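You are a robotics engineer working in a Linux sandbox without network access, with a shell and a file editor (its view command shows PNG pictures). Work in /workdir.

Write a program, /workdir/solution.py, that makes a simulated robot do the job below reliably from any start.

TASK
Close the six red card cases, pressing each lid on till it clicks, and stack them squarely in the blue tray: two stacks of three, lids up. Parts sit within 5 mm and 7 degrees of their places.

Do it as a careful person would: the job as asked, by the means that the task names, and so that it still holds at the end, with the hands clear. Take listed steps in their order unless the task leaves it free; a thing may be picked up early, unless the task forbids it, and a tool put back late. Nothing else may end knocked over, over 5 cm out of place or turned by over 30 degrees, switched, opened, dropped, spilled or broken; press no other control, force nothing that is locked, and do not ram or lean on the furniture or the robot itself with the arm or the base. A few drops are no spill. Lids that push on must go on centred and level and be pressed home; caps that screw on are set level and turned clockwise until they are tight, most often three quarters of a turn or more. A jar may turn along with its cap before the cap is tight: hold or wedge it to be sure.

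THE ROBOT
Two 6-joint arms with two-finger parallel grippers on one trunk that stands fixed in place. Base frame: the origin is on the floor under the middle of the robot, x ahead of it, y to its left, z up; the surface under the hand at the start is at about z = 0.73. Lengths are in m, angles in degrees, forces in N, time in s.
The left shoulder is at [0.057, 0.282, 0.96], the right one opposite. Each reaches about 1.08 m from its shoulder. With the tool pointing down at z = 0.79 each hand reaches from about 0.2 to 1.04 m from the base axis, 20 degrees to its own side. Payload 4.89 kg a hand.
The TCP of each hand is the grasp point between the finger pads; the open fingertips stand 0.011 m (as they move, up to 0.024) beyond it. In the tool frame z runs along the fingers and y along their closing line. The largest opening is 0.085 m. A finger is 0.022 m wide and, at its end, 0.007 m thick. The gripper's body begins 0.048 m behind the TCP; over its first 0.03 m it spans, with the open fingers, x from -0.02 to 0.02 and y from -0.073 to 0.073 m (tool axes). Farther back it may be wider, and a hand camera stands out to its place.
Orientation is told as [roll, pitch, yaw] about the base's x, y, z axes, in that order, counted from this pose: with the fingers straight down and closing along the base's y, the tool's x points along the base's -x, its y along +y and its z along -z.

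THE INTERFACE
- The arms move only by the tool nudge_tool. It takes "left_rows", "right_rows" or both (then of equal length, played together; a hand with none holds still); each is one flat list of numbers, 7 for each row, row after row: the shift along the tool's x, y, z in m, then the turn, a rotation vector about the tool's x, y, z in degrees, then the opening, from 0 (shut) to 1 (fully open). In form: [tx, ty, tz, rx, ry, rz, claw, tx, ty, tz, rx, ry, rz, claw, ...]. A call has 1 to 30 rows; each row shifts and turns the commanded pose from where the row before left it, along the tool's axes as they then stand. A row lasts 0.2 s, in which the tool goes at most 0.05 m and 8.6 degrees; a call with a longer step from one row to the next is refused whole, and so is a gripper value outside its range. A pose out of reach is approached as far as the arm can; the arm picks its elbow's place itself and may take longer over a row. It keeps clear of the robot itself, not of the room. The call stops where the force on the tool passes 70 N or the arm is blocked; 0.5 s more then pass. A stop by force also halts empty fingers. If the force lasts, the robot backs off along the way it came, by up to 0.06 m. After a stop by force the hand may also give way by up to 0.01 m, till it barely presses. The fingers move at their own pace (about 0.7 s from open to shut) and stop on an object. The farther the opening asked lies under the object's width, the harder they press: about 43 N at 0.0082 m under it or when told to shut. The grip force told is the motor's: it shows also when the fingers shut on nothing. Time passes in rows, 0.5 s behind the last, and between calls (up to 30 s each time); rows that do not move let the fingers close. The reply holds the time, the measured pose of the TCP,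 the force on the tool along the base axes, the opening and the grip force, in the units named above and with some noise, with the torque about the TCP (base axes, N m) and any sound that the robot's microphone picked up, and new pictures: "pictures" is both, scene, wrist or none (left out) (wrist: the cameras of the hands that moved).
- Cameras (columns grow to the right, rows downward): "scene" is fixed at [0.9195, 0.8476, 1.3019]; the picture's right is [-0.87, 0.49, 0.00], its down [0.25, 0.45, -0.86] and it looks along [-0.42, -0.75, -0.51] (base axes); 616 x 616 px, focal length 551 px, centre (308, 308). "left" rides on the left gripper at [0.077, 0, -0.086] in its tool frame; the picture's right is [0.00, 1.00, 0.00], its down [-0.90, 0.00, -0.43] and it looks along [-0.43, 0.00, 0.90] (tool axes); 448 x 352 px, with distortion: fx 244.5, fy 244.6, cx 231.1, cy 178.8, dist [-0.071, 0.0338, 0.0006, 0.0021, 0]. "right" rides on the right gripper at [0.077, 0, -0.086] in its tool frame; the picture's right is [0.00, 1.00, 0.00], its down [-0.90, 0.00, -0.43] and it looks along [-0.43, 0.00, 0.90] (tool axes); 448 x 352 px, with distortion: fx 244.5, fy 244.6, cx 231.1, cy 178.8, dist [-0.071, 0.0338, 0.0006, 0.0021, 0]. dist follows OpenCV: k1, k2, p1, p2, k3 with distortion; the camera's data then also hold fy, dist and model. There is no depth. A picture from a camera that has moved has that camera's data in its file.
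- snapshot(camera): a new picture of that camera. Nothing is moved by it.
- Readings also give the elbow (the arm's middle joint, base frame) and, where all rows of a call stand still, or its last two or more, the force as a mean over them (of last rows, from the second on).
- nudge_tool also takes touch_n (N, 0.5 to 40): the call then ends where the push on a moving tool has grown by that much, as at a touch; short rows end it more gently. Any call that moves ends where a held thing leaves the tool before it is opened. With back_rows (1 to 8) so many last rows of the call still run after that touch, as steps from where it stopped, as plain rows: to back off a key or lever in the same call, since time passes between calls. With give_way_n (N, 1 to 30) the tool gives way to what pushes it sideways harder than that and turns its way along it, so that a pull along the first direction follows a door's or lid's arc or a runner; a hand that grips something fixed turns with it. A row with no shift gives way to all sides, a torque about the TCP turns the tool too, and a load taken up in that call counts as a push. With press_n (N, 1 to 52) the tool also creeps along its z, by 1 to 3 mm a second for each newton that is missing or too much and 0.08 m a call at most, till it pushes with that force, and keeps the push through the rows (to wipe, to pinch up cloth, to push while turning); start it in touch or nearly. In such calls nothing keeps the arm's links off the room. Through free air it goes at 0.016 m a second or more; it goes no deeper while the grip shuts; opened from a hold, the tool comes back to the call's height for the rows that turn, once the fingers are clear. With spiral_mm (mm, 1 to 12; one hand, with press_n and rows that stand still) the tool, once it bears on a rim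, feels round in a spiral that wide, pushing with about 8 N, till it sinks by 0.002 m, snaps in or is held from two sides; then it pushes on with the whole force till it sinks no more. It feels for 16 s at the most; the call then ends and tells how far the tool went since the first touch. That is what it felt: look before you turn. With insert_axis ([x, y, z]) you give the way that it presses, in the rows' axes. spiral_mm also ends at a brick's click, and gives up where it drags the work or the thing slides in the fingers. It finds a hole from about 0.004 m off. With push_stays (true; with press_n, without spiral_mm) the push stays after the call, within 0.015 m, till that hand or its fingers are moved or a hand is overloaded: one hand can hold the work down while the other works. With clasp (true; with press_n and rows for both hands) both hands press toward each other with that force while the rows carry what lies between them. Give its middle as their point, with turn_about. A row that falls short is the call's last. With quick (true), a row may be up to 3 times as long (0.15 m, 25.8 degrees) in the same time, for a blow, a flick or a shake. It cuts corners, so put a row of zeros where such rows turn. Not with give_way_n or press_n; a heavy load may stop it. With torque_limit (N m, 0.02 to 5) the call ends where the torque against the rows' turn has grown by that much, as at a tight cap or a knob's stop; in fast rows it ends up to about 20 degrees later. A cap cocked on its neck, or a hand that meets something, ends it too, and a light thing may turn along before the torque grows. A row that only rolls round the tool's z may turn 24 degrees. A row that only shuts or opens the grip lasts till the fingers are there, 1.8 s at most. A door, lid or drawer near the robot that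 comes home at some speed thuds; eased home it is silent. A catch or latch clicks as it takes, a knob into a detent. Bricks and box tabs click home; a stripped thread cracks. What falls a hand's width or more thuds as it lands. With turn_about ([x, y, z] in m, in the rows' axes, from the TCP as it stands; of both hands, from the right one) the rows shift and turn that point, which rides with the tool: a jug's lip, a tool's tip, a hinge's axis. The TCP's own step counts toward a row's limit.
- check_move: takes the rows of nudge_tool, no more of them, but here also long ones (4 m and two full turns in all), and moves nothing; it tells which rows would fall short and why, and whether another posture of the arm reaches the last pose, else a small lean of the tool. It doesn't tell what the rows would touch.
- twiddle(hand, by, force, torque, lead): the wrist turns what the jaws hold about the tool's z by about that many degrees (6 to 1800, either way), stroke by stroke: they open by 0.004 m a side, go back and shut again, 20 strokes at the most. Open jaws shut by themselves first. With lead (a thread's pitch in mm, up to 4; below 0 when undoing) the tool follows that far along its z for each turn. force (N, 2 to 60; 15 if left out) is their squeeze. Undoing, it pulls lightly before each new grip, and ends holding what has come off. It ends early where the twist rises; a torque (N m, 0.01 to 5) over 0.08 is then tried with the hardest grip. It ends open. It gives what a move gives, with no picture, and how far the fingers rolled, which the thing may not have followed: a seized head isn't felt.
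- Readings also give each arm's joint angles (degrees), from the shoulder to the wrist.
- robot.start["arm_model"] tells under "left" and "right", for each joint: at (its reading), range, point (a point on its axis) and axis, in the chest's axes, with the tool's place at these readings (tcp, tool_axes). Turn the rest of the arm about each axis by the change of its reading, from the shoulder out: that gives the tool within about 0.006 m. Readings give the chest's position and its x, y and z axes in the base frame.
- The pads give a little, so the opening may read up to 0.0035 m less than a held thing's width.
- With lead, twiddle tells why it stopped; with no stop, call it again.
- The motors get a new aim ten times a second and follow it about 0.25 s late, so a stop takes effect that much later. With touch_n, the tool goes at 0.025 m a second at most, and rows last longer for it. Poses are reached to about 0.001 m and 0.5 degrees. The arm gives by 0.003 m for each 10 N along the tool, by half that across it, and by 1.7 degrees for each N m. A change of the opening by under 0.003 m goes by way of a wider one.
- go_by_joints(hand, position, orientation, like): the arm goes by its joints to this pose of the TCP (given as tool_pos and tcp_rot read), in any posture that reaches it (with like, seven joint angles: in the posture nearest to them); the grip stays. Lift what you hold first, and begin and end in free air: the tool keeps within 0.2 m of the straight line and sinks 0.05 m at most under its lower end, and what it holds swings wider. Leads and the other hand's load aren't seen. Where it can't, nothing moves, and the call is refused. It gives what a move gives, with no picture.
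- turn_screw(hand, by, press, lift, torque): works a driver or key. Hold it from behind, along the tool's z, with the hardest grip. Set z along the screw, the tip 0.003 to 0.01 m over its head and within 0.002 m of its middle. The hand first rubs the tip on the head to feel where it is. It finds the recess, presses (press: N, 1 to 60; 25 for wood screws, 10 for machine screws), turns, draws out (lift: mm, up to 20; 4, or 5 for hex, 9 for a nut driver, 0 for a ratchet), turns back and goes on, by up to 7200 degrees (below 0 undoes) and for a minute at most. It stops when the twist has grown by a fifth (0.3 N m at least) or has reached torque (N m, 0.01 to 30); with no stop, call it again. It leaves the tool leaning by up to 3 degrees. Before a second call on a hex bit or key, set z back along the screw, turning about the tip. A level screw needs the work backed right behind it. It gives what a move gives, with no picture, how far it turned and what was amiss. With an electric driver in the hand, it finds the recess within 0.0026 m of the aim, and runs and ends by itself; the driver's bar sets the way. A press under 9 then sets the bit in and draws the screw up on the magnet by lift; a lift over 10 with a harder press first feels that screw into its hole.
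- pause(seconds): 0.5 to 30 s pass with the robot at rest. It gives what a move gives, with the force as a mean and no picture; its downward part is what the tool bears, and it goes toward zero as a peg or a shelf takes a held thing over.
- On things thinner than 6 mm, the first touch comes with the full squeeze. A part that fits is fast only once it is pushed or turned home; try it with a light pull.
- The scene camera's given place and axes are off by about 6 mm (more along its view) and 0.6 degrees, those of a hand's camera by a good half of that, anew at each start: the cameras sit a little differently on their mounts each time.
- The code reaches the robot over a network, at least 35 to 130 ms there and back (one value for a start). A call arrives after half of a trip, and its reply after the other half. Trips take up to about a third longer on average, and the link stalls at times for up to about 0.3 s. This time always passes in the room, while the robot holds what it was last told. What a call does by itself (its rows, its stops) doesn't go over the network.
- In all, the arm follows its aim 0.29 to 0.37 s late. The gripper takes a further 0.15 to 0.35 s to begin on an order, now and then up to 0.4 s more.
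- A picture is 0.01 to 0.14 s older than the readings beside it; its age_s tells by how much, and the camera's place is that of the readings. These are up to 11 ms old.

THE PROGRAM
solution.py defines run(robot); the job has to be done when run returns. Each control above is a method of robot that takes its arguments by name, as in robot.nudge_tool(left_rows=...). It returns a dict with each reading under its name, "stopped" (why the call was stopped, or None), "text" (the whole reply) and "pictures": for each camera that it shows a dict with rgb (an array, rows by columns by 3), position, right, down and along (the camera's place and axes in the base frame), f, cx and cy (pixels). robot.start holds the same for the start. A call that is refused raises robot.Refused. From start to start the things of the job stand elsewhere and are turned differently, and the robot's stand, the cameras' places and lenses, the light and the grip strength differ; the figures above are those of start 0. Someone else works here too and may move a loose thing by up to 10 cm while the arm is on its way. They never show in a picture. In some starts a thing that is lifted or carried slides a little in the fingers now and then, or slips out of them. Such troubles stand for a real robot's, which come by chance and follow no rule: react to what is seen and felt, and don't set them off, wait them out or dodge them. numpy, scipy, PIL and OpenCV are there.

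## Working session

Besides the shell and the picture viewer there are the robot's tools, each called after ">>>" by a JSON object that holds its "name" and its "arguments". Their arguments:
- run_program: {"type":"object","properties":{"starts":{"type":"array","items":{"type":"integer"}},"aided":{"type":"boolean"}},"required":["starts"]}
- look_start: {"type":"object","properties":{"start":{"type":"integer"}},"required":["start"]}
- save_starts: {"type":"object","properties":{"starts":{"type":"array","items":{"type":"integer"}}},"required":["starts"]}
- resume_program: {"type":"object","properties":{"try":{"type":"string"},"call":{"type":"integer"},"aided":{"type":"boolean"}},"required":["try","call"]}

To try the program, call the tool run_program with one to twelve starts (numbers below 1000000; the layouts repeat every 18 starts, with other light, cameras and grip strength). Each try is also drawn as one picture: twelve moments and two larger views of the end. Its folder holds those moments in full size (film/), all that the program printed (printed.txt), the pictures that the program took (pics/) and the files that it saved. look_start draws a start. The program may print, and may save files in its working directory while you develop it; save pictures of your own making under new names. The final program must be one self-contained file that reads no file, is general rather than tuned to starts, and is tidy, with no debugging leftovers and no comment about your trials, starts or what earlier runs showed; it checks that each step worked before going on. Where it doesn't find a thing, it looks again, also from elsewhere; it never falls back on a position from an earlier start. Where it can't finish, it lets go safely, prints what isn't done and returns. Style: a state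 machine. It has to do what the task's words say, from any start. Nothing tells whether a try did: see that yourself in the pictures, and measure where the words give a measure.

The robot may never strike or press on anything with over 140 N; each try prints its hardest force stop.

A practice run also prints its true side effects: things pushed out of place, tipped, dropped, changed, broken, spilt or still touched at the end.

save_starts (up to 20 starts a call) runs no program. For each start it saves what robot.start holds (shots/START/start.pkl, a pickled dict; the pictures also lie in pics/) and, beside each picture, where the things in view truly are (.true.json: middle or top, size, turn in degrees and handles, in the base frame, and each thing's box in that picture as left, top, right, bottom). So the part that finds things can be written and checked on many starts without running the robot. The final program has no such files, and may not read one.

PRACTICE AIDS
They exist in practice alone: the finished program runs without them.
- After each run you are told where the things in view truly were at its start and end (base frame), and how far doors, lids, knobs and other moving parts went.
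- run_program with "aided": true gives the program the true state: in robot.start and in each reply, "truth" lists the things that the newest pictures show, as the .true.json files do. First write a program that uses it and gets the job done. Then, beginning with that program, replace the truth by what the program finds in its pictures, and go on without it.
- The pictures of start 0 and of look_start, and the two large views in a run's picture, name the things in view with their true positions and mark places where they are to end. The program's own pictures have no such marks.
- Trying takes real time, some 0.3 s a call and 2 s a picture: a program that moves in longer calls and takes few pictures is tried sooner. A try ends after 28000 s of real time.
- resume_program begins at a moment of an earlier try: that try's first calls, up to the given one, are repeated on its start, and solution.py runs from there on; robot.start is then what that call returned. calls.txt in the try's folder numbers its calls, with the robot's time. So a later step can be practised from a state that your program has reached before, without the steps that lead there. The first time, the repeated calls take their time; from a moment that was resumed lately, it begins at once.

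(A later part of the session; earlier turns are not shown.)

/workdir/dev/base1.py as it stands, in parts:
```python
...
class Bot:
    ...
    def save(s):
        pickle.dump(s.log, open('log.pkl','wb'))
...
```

```bash
cd /workdir; cat > dev/kin.py <<'EOF'
import math, numpy as np
from scipy.spatial.transform import Rotation as Rot
R0 = np.diag([-1.0, 1.0, -1.0])
def rot(axis, a): return Rot.from_euler(axis, a, degrees=True).as_matrix()
class Kin:
    def __init__(self, start, hand):
        m = start['arm_model'][hand]
        pt = np.array(m['point']); ax = np.array(m['axis']); n = ax[1]
        flat = lambda v: np.linalg.norm(v - n * (v @ n))
        self.side = 1 if hand == 'left' else -1
        self.root = pt[0] + start['chest position']
        self.upper, self.fore = flat(pt[3] - pt[1]), flat(pt[4] - pt[3])
        self.offset = abs((pt[5] - pt[0]) @ n)
        self.wrist = abs((pt[6] - pt[5]) @ ax[5])
        self.hand = abs((np.array(m['tcp']) - pt[5]) @ ax[6])
        self.range = np.array(m['range'])[[0, 1, 3, 4, 5, 6]]
    def ik(self, p, R):
        s = self.side; z = R[:, 2]
        w = p - self.hand * z - self.root
        rho = math.hypot(w[0], w[1])
        if rho < 0.2: return None
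        phi = math.atan2(w[1], w[0]) + s * math.asin(self.offset / rho)
        e = np.array([math.cos(phi), math.sin(phi), 0]); n = np.array([-e[1], e[0], 0])
        a = np.cross(z, n); a /= np.linalg.norm(a)
        P = w - self.wrist * a
        r, h = P @ e, P[2]
        c = (r*r + h*h - self.upper**2 - self.fore**2) / (2*self.upper*self.fore)
        if abs(c) > 1: return None
        q3 = math.acos(c)
        q2 = math.atan2(r, h) - math.atan2(self.fore*math.sin(q3), self.upper + self.fore*c)
        q4 = q2 + q3 - math.atan2(-a[2], a @ e)
        q5 = math.acos(-s * z @ n)
        q6 = -s * math.atan2(np.cross(-a, R[:, 0]) @ z, -a @ R[:, 0])
        self.P = P + self.root
        return np.degrees([-s*phi, q2, q3, q4, q5, q6])
if __name__ == '__main__':
    import pickle, json
    for s in range(18):
        st = pickle.load(open(f'shots/{s}/start.pkl', 'rb'))
        K = {h: Kin(st, h) for h in ('left', 'right')}
        if s < 2:
            for h, k in K.items():
                print(h, vars(k)['root'], k.upper, k.fore, k.offset, k.wrist, k.hand, k.ik(np.array(st[h+'_tool_pos']), R0).round(1), st[h+'_joint angles'])
        for t in json.load(open(f'shots/{s}/pics/000_scene.true.json'))['things']:
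            if 'board' in t['name']: continue
            cs=[np.array(t['centre'])]
            yaw=t['yaw']
            if 'tray' in t['name']:
                cs=[cs[0]+rot('z',yaw)@[d,0,0] for d in(-.057,.057)]; yaw+=90
            for c in cs:
                def best(tilt,off,pinch=False):
                    out=[]
                    for h,k in K.items():
                        for fl in (0,180):
                            R=rot('z',yaw+fl)@R0@rot('y',-tilt)
                            p=c+rot('z',yaw+fl)@[off,0,0]+[0,0,0.01]
                            if pinch:
                                for e in(-1,1):
                                    for f2 in (90,):
                                        R=rot('z',yaw+fl+f2)@R0@rot('y',-tilt)
                                        p=c+rot('z',yaw+fl)@[e*0.06,off,0]+[0,0,0.01]
                                        q=k.ik(p,R); q2=k.ik(p+[0,0,0.05],R)
                                        if q is not None and q2 is not None: out.append((round(min(q[2],q2[2])),h[0],tilt,off))
                            else:
                                q=k.ik(p,R); q2=k.ik(p+[0,0,0.05],R)
                                if q is not None and q2 is not None: out.append((round(min(q[2],q2[2])),h[0],tilt,off))
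                    return out
                b=max(best(0,0),default=(0,))
                if b[0]<25 or 'tray' in t['name'] and s in (5,6,8,11,16):
                    f=lambda T,P:max([x for o in ((-.035,0,.035) if not P else (-.015,0,.015)) for x in best(T,o,P)],default=None)
                    print(s,t['name'][-4:],t['tilt'],c[:2].round(3),yaw,b,'|',f(0,0),f(20,0),f(40,0),'pinch',f(20,1),f(30,1),f(45,1))
EOF
python3 dev/kin.py
```

```text
left [0.06   0.42   0.9601] 0.42504406693052693 0.3920075978317735 0.13403285999999998 0.09999125000000003 0.24204075 [  1.4   8.  104.8 112.7  90.    1.4] [1.4, 8.0, 0.0, 104.7, 112.8, 90.0, 1.4]
right [ 0.06   -0.42    0.9601] 0.4249864384484165 0.39205684301433674 0.13393941999999995 0.09995774 0.24200143999999998 [ -4.1  16.9  84.  100.9  90.   -4.1] [-4.1, 16.9, 0.0, 84.0, 100.9, 90.0, -4.1]
left [0.06   0.4199 0.96  ] 0.42502712485702693 0.39196219028134766 0.13403597999999997 0.10002335999999999 0.242 [-14.6   5.9 104.7 110.6  90.  -14.6] [-14.6, 5.9, 0.0, 104.8, 110.6, 90.0, -14.6]
right [ 0.06   -0.4201  0.96  ] 0.4249575679411915 0.39201575063627214 0.13400817999999995 0.09999368000000006 0.24205031 [ 21.2  13.4  88.5 101.9  90.   21.2] [21.2, 13.3, 0.0, 88.6, 101.9, 90.0, 21.2]
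5 tray 0 [0.848 0.062] 0.0 (43, 'l', 0, 0) | (54, 'l', 0, 0.035) (74, 'l', 20, -0.035) (84, 'l', 40, -0.035) pinch (71, 'l', 20, -0.015) (74, 'l', 30, -0.015) (78, 'l', 45, -0.015)
5 tray 0 [ 0.848 -0.052] 0.0 (41, 'r', 0, 0) | (52, 'r', 0, 0.035) (72, 'r', 20, -0.035) (82, 'r', 40, -0.035) pinch (70, 'r', 20, -0.015) (74, 'r', 30, -0.015) (77, 'r', 45, -0.015)
6 base 0 [0.966 0.255] -92.0 (3, 'l', 0, 0) | (12, 'l', 0, 0.035) (19, 'l', 20, -0.035) (21, 'l', 40, 0.035) pinch (58, 'l', 20, -0.015) (67, 'l', 30, -0.015) (74, 'l', 45, -0.015)
6 base 0 [ 0.966 -0.305] -88.0 (16, 'r', 0, 0) | (18, 'r', 0, 0.035) (20, 'r', 20, 0.035) (21, 'r', 40, 0.035) pinch (60, 'r', 20, -0.015) (68, 'r', 30, -0.015) (75, 'r', 45, -0.015)
6  lid 180 [0.967 0.415] -88.0 (21, 'l', 0, 0) | (22, 'l', 0, 0.035) (23, 'l', 20, 0.035) (20, 'l', 40, 0.035) pinch (61, 'l', 20, -0.015) (69, 'l', 30, -0.015) (76, 'l', 45, -0.015)
6  lid 0 [ 0.968 -0.145] 88.0 (0,) | None (13, 'r', 20, -0.035) (26, 'r', 40, -0.035) pinch (52, 'r', 20, -0.015) (61, 'r', 30, -0.015) (68, 'r', 45, -0.015)
8 base 0 [1.004 0.293] 42.0 (0,) | None (37, 'l', 20, -0.035) (48, 'l', 40, -0.035) pinch (52, 'l', 20, -0.015) (60, 'l', 30, -0.015) (67, 'l', 45, -0.015)
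8 base 0 [0.969 0.098] -137.0 (0,) | None (15, 'l', 20, -0.035) (37, 'r', 40, -0.035) pinch (48, 'l', 20, -0.015) (58, 'l', 30, -0.015) (66, 'l', 45, -0.015)
8  lid 180 [1.083 0.21 ] -133.0 (0,) | None None None pinch None (26, 'l', 30, -0.015) (40, 'l', 45, -0.015)
8 tray 0 [0.82  0.045] -45.0 (49, 'l', 0, 0) | (59, 'l', 0, 0.035) (79, 'l', 20, -0.035) (90, 'l', 40, -0.035) pinch (73, 'l', 20, 0) (75, 'r', 30, -0.015) (82, 'r', 45, -0.015)
8 tray 0 [ 0.74  -0.035] -45.0 (68, 'r', 0, 0) | (71, 'r', 0, 0.035) (86, 'l', 20, -0.035) (97, 'l', 40, -0.035) pinch (93, 'r', 20, -0.015) (99, 'r', 30, -0.015) (104, 'r', 45, -0.015)
11 base 0 [1.004 0.222] 42.0 (0,) | None (27, 'l', 20, -0.035) (40, 'l', 40, -0.035) pinch (49, 'l', 20, -0.015) (58, 'l', 30, -0.015) (65, 'l', 45, -0.015)
11 base 0 [0.969 0.027] -137.0 (0,) | None (25, 'r', 20, -0.035) (49, 'r', 40, -0.035) pinch (38, 'l', 20, -0.015) (50, 'l', 30, -0.015) (59, 'l', 45, -0.015)
11  lid 180 [1.083 0.14 ] -133.0 (0,) | None None None pinch None (12, 'l', 30, -0.015) (33, 'l', 45, -0.015)
11 tray 0 [ 0.82  -0.026] -45.0 (46, 'r', 0, 0) | (50, 'r', 0, 0.035) (72, 'l', 20, -0.035) (84, 'l', 40, -0.035) pinch (77, 'r', 20, -0.015) (84, 'r', 30, -0.015) (90, 'r', 45, -0.015)
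11 tray 0 [ 0.74  -0.106] -45.0 (76, 'r', 0, 0) | (79, 'r', 0, 0.035) (84, 'r', 20, -0.035) (89, 'l', 40, -0.035) pinch (99, 'r', 20, -0.015) (105, 'r', 30, -0.015) (110, 'r', 45, -0.015)
15  lid 0 [ 0.918 -0.095] 88.0 (11, 'r', 0, 0) | (23, 'r', 0, 0.035) (38, 'r', 20, -0.035) (46, 'r', 40, -0.035) pinch (62, 'r', 20, -0.015) (70, 'r', 30, -0.015) (76, 'r', 45, -0.015)
16 base 0 [0.966 0.205] -92.0 (0,) | None (16, 'l', 20, -0.035) (20, 'l', 40, 0) pinch (56, 'l', 20, -0.015) (65, 'l', 30, -0.015) (72, 'l', 45, -0.015)
16 base 0 [ 0.966 -0.355] -88.0 (21, 'r', 0, 0) | (21, 'r', 0, 0.035) (22, 'r', 20, 0.035) (19, 'r', 40, 0.035) pinch (60, 'r', 20, -0.015) (69, 'r', 30, -0.015) (76, 'r', 45, -0.015)
16  lid 180 [0.967 0.365] -88.0 (20, 'l', 0, 0) | (22, 'l', 0, 0.035) (24, 'l', 20, 0.035) (25, 'l', 40, 0.035) pinch (61, 'l', 20, -0.015) (70, 'l', 30, -0.015) (76, 'l', 45, -0.015)
```

```bash
cd /workdir; cat > dev/grip_geo.py <<'EOF'
import pickle, numpy as np, cv2
from PIL import Image
R0=np.diag([-1.,1,-1])
def rect(s,hand,plane,off=0):
    st=pickle.load(open(f'shots/{s}/start.pkl','rb')); p=st['pictures']['scene']
    T=np.array(st[hand+'_tool_pos'])
    k=3
    a,b=np.meshgrid(np.arange(-150*k,150*k)/k/1000,np.arange(-260*k,40*k)/k/1000)
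    X=np.stack([a,0*a+off,b],-1) if plane=='x' else np.stack([0*a+off,a,b],-1)
    W=X@R0.T+T-p['position']
    z=W@p['along']; u=W@p['right']/z*p['f']+p['cx']; v=W@p['down']/z*p['f']+p['cy']
    im=cv2.remap(p['rgb'],u.astype('f4'),v.astype('f4'),cv2.INTER_CUBIC)
    im=((im/255.)**0.5*255).astype('u1').copy()
    for m in range(-140,150,20):
        cv2.line(im,((m+150)*k,0),((m+150)*k,899),(0,255,0) if m else (255,0,0),1); cv2.putText(im,str(m),((m+150)*k,895),0,0.4,(255,255,0))
    for m in range(-240,40,20):
        cv2.line(im,(0,(m+260)*k),(899,(m+260)*k),(0,255,0) if m else (255,0,0),1); cv2.putText(im,str(m),(0,(m+260)*k),0,0.4,(255,255,0))
    print((p['position']-T)@R0)
    return im
Image.fromarray(np.hstack([rect(9,'left','x'),rect(8,'left','y')])).save('z.png')
EOF
python3 dev/grip_geo.py
```

```text
[-0.1647  0.6645 -0.1346]
[-0.9468 -0.1128 -0.1496]
```

View /workdir/z.png

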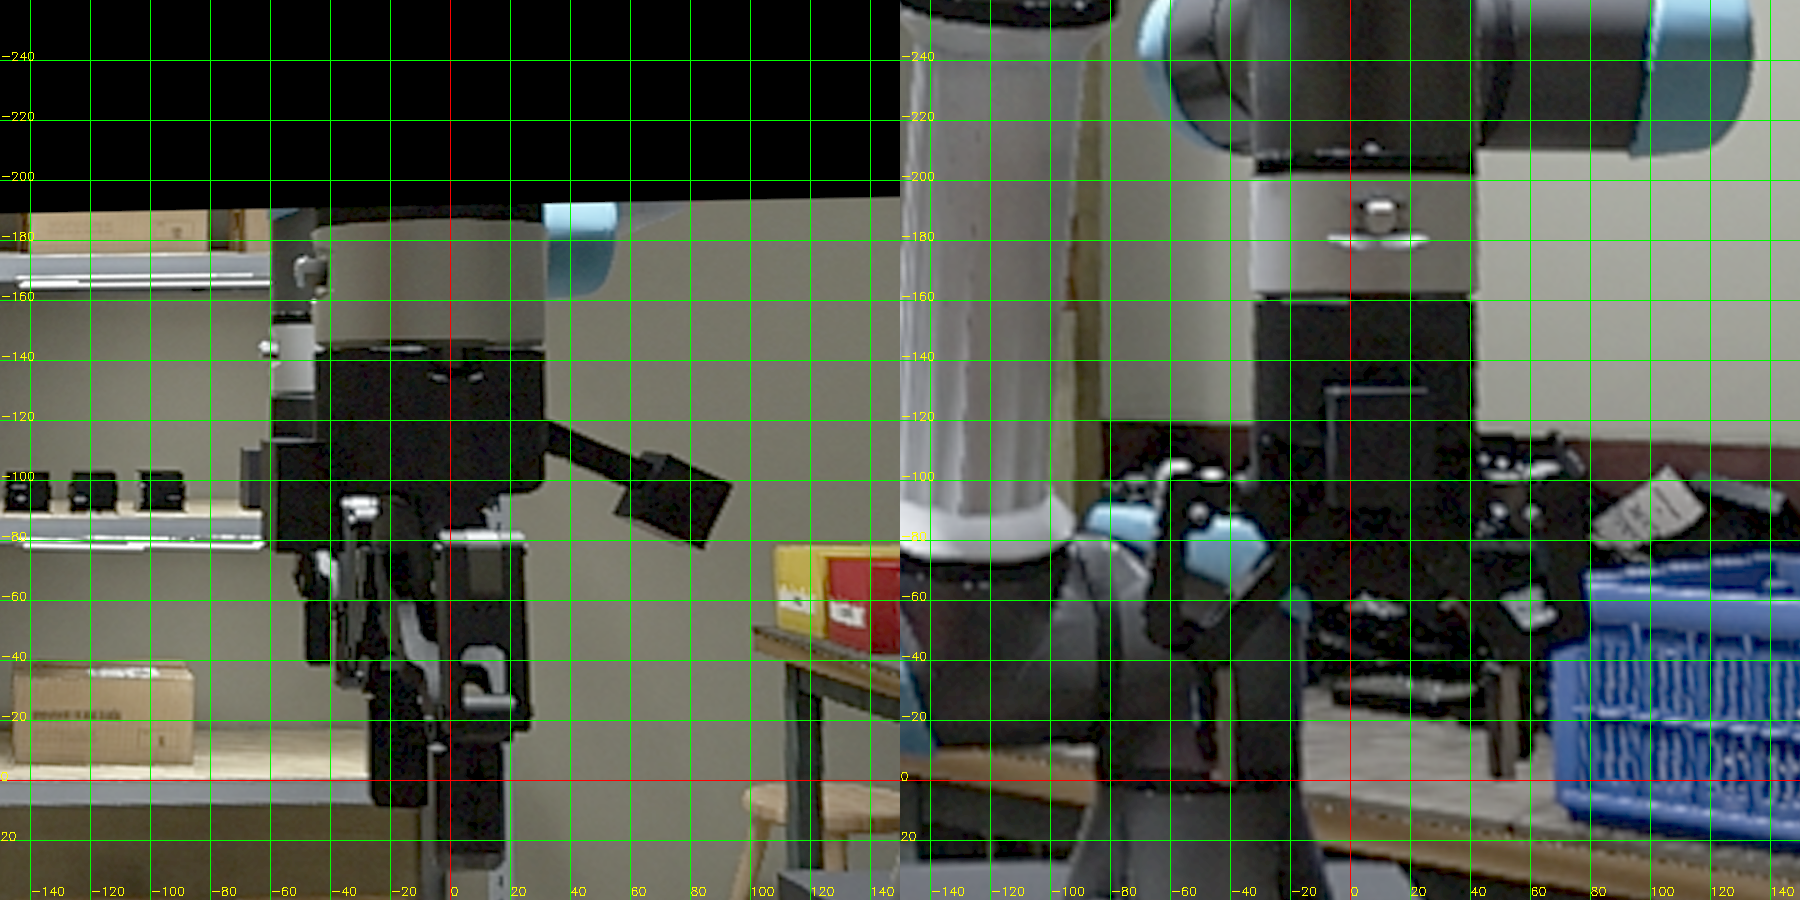

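```bash
mkdir -p /workdir/src; cd /workdir; cat > src/a_head.py <<'EOF'
"""Closes six card cases and stacks them in the tray, two stacks of three.

The job is a state machine (see Job).  Lengths are in m, angles in degrees.  A pose is a
4 x 4 matrix in the base frame.
"""
import itertools
import math
from dataclasses import dataclass, field

import cv2
import numpy as np
from scipy.spatial.transform import Rotation

EOF
cat > src/b_geom.py <<'EOF'
# ---------------------------------------------------------------------------- geometry

DOWN = np.diag([-1.0, 1.0, -1.0, 1.0])      # a tool that points straight down, yaw 0


def shift(x=0.0, y=0.0, z=0.0):
    pose = np.eye(4)
    pose[:3, 3] = x, y, z
    return pose


def turn(axis, degrees):
    i, j = {"x": (1, 2), "y": (2, 0), "z": (0, 1)}[axis]
    c, s = math.cos(math.radians(degrees)), math.sin(math.radians(degrees))
    pose = np.eye(4)
    pose[i, i], pose[i, j], pose[j, i], pose[j, j] = c, -s, s, c
    return pose


def spin(vector):
    """The turn by a rotation vector given in radians."""
    pose = np.eye(4)
    pose[:3, :3] = cv2.Rodrigues(np.asarray(vector, float))[0]
    return pose


def inverse(pose):
    result = np.eye(4)
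    result[:3, :3] = pose[:3, :3].T
    result[:3, 3] = -pose[:3, :3].T @ pose[:3, 3]
    return result


def apply(pose, points):
    return np.asarray(points, float) @ pose[:3, :3].T + pose[:3, 3]


def rotvec(pose):
    return Rotation.from_matrix(pose[:3, :3]).as_rotvec()


def raised(pose, height):
    return shift(z=height) @ pose


def flat_pose(x, y, z, yaw):
    return shift(x, y, z) @ turn("z", yaw)


def yaw_of(pose):
    return math.degrees(math.atan2(pose[1, 0], pose[0, 0]))


def tilt_of(pose):
    return math.degrees(math.acos(min(1.0, abs(pose[2, 2]))))


def wrap(angle, period=360.0):
    return (angle + period / 2) % period - period / 2


def apart(a, b):
    """The level distance between two poses."""
    return math.hypot(a[0, 3] - b[0, 3], a[1, 3] - b[1, 3])


def cross(a, b):
    return np.array([a[1] * b[2] - a[2] * b[1], a[2] * b[0] - a[0] * b[2], a[0] * b[1] - a[1] * b[0]])


EOF
cat > src/c_arm.py <<'EOF'
# -------------------------------------------------------------------------------- arms

ROW_SHIFT, ROW_TURN = 0.045, 8.3    # the longest row that is sent
MAX_OPENING = 0.085
MIN_ELBOW = 10.0                    # a straighter arm is out of reach
MIN_WRIST = 12.0                    # nearer to its stretched pose the wrist would whirl


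class Arm:
    """One arm: its kinematics, the pose it was last sent to and its camera's true mount."""

    def __init__(self, name, start):
        model = start["arm_model"][name]
        point, axis = np.array(model["point"]), np.array(model["axis"])

        def in_plane(link):
            return np.linalg.norm(link - axis[1] * (link @ axis[1]))

        self.name = name
        self.side = 1 if name == "left" else -1
        self.root = point[0] + start["chest position"]
        self.upper, self.fore = in_plane(point[3] - point[1]), in_plane(point[4] - point[3])
        self.offset = abs((point[5] - point[0]) @ axis[1])
        self.wrist = abs((point[6] - point[5]) @ axis[5])
        self.hand = abs((np.array(model["tcp"]) - point[5]) @ axis[6])
        self.low, self.high = (np.delete(model["range"], 2, axis=0) + [4.0, -4.0]).T
        self.low[2] = MIN_ELBOW
        self.low[4], self.high[4] = MIN_WRIST, 180.0 - MIN_WRIST
        self.mount = np.eye(4)
        self.claw = 1.0
        self.read(start)
        self.aim = self.pose

    def read(self, reply):
        roll, pitch, yaw = reply[self.name + "_tcp_rot"]
        self.pose = (shift(*reply[self.name + "_tool_pos"])
                     @ turn("z", yaw) @ turn("y", pitch) @ turn("x", roll) @ DOWN)
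        self.force = np.array(reply[self.name + "_force"])
        self.torque = np.array(reply[self.name + "_wrist_torque"])
        self.opening = reply[self.name + "_opening"]

    def joints(self, pose):
        """The joint angles for a tool pose with the elbow up, or None if it is out of reach."""
        tool_x, tool_z = pose[:3, 0], pose[:3, 2]
        centre = pose[:3, 3] - self.hand * tool_z - self.root
        radius = math.hypot(centre[0], centre[1])
        if radius < 2 * self.offset:
            return None
        heading = math.atan2(centre[1], centre[0]) + self.side * math.asin(self.offset / radius)
        ahead = np.array([math.cos(heading), math.sin(heading), 0.0])
        normal = np.array([-ahead[1], ahead[0], 0.0])
        link = cross(tool_z, normal)
        link /= max(math.sqrt(link @ link), 1e-9)
        end = centre - self.wrist * link
        out, up = end @ ahead, end[2]
        bend = (out ** 2 + up ** 2 - self.upper ** 2 - self.fore ** 2) / (2 * self.upper * self.fore)
        if abs(bend) > 1:
            return None
        elbow = math.acos(bend)
        shoulder = (math.atan2(out, up)
                    - math.atan2(self.fore * math.sin(elbow), self.upper + self.fore * bend))
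        angles = np.degrees([
            -self.side * heading, shoulder, elbow,
            shoulder + elbow - math.atan2(-link[2], link @ ahead),
            math.acos(np.clip(-self.side * tool_z @ normal, -1, 1)),
            -self.side * math.atan2(cross(tool_x, link) @ tool_z, -link @ tool_x)])
        return angles if np.all((angles >= self.low) & (angles <= self.high)) else None

    def forward(self, angles):
        base, shoulder, elbow, pitch, swing, roll = angles
        return (shift(*self.root) @ turn("z", -self.side * base) @ shift(y=-self.side * self.offset)
                @ turn("y", shoulder) @ shift(z=self.upper) @ turn("y", elbow) @ shift(z=self.fore)
                @ turn("y", -pitch) @ shift(x=self.wrist) @ turn("x", self.side * (swing - 90))
                @ DOWN @ turn("z", -self.side * roll) @ shift(z=self.hand))

    def follows(self, poses):
        """Whether the arm gets through these poses without a jump of a joint."""
        before = None
        for pose in poses:
            angles = self.joints(pose)
            if angles is None or (before is not None and np.abs(angles - before).max() > 45):
                return False
            before = angles
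        return True

    def line(self, start, goal, step=ROW_SHIFT):
        """Poses, a row apart, from start to goal: straight if the arm can, else by its joints."""
        change = goal @ inverse(start)
        way = goal[:3, 3] - start[:3, 3]
        twist = math.degrees(math.atan2(change[1, 0] - change[0, 1], change[0, 0] + change[1, 1]))
        lean = rotvec(turn("z", -twist) @ change)
        for yaw in (twist, twist - math.copysign(360, twist)):
            angle = math.hypot(yaw, math.degrees(np.linalg.norm(lean)))
            count = max(1, math.ceil(np.linalg.norm(way) / step), math.ceil(angle / ROW_TURN))
            poses = []
            for share in np.arange(1, count + 1) / count:
                pose = turn("z", yaw * share) @ spin(lean * share) @ start
                pose[:3, 3] = start[:3, 3] + way * share
                poses.append(pose)
            if count == 1 or self.follows(poses):
                return poses
        return self.arc(start, goal)

    def arc(self, start, goal):
        first, last = self.joints(start), self.joints(goal)
        if first is None or last is None:
            return None
        count = math.ceil(np.abs(last - first).sum() / ROW_TURN
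                          + np.linalg.norm(goal[:3, 3] - start[:3, 3]) / ROW_SHIFT)
        poses = [self.forward(first + (last - first) * i / count) for i in range(1, count)] + [goal]
        lowest = min(start[2, 3], goal[2, 3])
        return [raised(pose, max(0.0, lowest - pose[2, 3])) for pose in poses]

    def route(self, *stops, step=ROW_SHIFT):
        """The poses from the present aim through the stops, or None if there is no way."""
        poses = []
        for start, goal in zip((self.aim,) + stops, stops):
            leg = self.line(start, goal, step)
            if leg is None:
                return None
            poses += leg
        return poses


class Robot:
    """Sends paths to the arms and keeps their readings."""

    def __init__(self, link):
        self.link = link
        self.arms = [Arm(name, link.start) for name in ("left", "right")]
        self.reply = link.start

    def other(self, arm):
        return self.arms[arm is self.arms[0]]

    def play(self, paths, rest=1, **options):
        """Plays {arm: poses} together, then some still rows.  True if nothing stopped it."""
        count = max(len(poses) for poses in paths.values()) + rest
        paths = {arm: poses + poses[-1:] * (count - len(poses)) for arm, poses in paths.items()}
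        for first in range(0, count, 30):
            rows = {}
            for arm, poses in paths.items():
                numbers = rows[arm.name + "_rows"] = []
                for pose in poses[first:first + 30]:
                    step = inverse(arm.aim) @ pose
                    numbers += [*step[:3, 3], *np.degrees(rotvec(step)), arm.claw]
                    arm.aim = pose
            rows = {key: [round(float(v), 7) for v in numbers] for key, numbers in rows.items()}
            self.reply = self.link.nudge_tool(**rows, **options)
            for arm in self.arms:
                arm.read(self.reply)
            for arm in paths:
                self.track(arm)
            if self.reply["stopped"]:
                return False
        return True

    def track(self, arm):
        """Draws the remembered aim toward the measured pose, so that errors do not add up."""
        error = inverse(arm.aim) @ arm.pose
        if self.reply["stopped"]:
            arm.aim = arm.pose
        elif np.linalg.norm(arm.force) < 2.5:
            gain = 1.0 if np.linalg.norm(error[:3, 3]) > 0.003 else 0.3
            arm.aim = arm.aim @ shift(*error[:3, 3] * gain) @ spin(rotvec(error) * gain)

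    def heard(self, sound):
        return any(sound in line for line in self.reply["text"].splitlines() if line.startswith("heard"))


EOF
cat > dev/collect.py <<'EOF'
import pickle
def view_pose(arm, target, distance, heading):
    for lean in (0, 8, 16, 24, 32, 40, 48):
        out = np.array(target[:2]) - arm.root[:2]; out /= np.linalg.norm(out)
        swing = spin(np.radians(lean) * np.array([out[1], -out[0], 0]))
        pose = shift(*target) @ swing @ turn('z', heading) @ DOWN @ turn('y', 11) @ shift(-0.077 + distance * math.sin(math.radians(11)), 0, 0.086 - distance * math.cos(math.radians(11)))
        q = arm.joints(pose)
        if q is not None and q[2] > 25: return pose
def run(link):
    rb = Robot(link)
    truth = {}
    for t in link.start['truth']: truth[(t['name'], tuple(t['centre']))] = t
    log = []
    parts = [t for t in truth.values() if 'case' in t['name']]
    xy = np.array([t['centre'][:2] for t in parts]); c = xy.mean(0)
    u = np.linalg.svd(xy - c)[2][0]; u *= np.sign(u[1]); head = math.degrees(math.atan2(u[1], u[0])) - 90
    def snap(arm, tag):
        r = link.snapshot(camera=arm.name)
        log.append(dict(tag=tag, hand=arm.name, pic=r['pictures'][arm.name], truth=r['truth'], tool=arm.pose, opening=arm.opening))
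    L, R = rb.arms
    plan = [((0.30, 0.36, 0), (0.12, 0.36, 0)), ((0.12, 0.36, 0), (0.30, 0.36, 0)), ((0.28, 0.25, 75), (0.28, 0.25, 75)), ((0.28, 0.25, -75), (0.28, 0.25, -75))]
    for st in plan:
        paths = {}
        for arm, (a, d, yaw) in zip(rb.arms, st):
            p = view_pose(arm, [*(c + u * a * arm.side), 0.75], d, head + yaw)
            paths[arm] = arm.route(p)
        rb.play(paths)
        print(rb.reply['time'], rb.reply['stopped'], [((a.pose - paths[a][-1])[:3, 3] * 1000).round(1) for a in rb.arms], [a.pose[:3,3].round(2) for a in rb.arms])
        for arm in rb.arms: snap(arm, 'survey')
    rng = np.random.default_rng(int(abs(link.start['left_tool_pos'][0]) * 1e4))
    parts.sort(key=lambda t: -np.dot(t['centre'][:2], u))
    for k in range(4):
        paths = {}
        for arm, t in zip(rb.arms, (parts[rng.integers(2) + (0, 2, 4, 1)[k]], parts[6 + (1, 2, 4, 3)[k] + rng.integers(2)])):
            if arm is R and k == 0: t = parts[9]
            if arm is R and k == 2: t = parts[10 + rng.integers(2)]
            opts = [flat_pose(*t['centre'][:2], 0.805, t['yaw'] + f) @ DOWN for f in (0, 180)]
            opts = [p for p in opts if arm.joints(p) is not None and arm.route(p)]
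            if opts: paths[arm] = min((arm.route(p) for p in opts), key=len)
        if not paths: continue
        rb.play(paths)
        print(rb.reply['time'], rb.reply['stopped'], [((a.pose - paths[a][-1])[:3, 3] * 1000).round(1) for a in paths])
        for arm in paths: snap(arm, 'close')
    pickle.dump(dict(start=link.start, log=log), open('log.pkl', 'wb'))
EOF
cat src/a_head.py src/b_geom.py src/c_arm.py dev/collect.py > solution.py
python3 - <<'EOF'
import pickle,sys
sys.path.insert(0,'.')
from solution import *
st=pickle.load(open('shots/0/start.pkl','rb'))
for n in ('left','right'):
    a=Arm(n,st)
    for k in range(200):
        q=np.random.uniform(a.low,a.high); q[0]*=0.4
        p=a.forward(q); q2=a.joints(p)
        if q2 is not None and k<20: print(np.abs(q-q2).max().round(3),end=' ')
    print(a.forward(a.joints(a.pose))-a.pose<1e-6)
    p=view_pose(a,[0.7,0.3*a.side,0.75],0.36,0); cam=p@shift(0.077,0,-0.086); print(cam[:3,3])
EOF
```

```text
0.0 0.0 0.0 0.0 0.0 0.0 207.047 0.0 0.0 0.0 0.0 [[ True  True  True  True]
 [ True  True  True  True]
 [ True  True  True  True]
 [ True  True  True  True]]
[0.7  0.3  1.11]
152.117 0.0 0.0 0.0 0.0 0.0 0.0 0.0 0.0 0.0 0.0 0.0 [[ True  True  True  True]
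 [ True  True  True  True]
 [ True  True  True  True]
 [ True  True  True  True]]
[ 0.7  -0.3   1.11]
```

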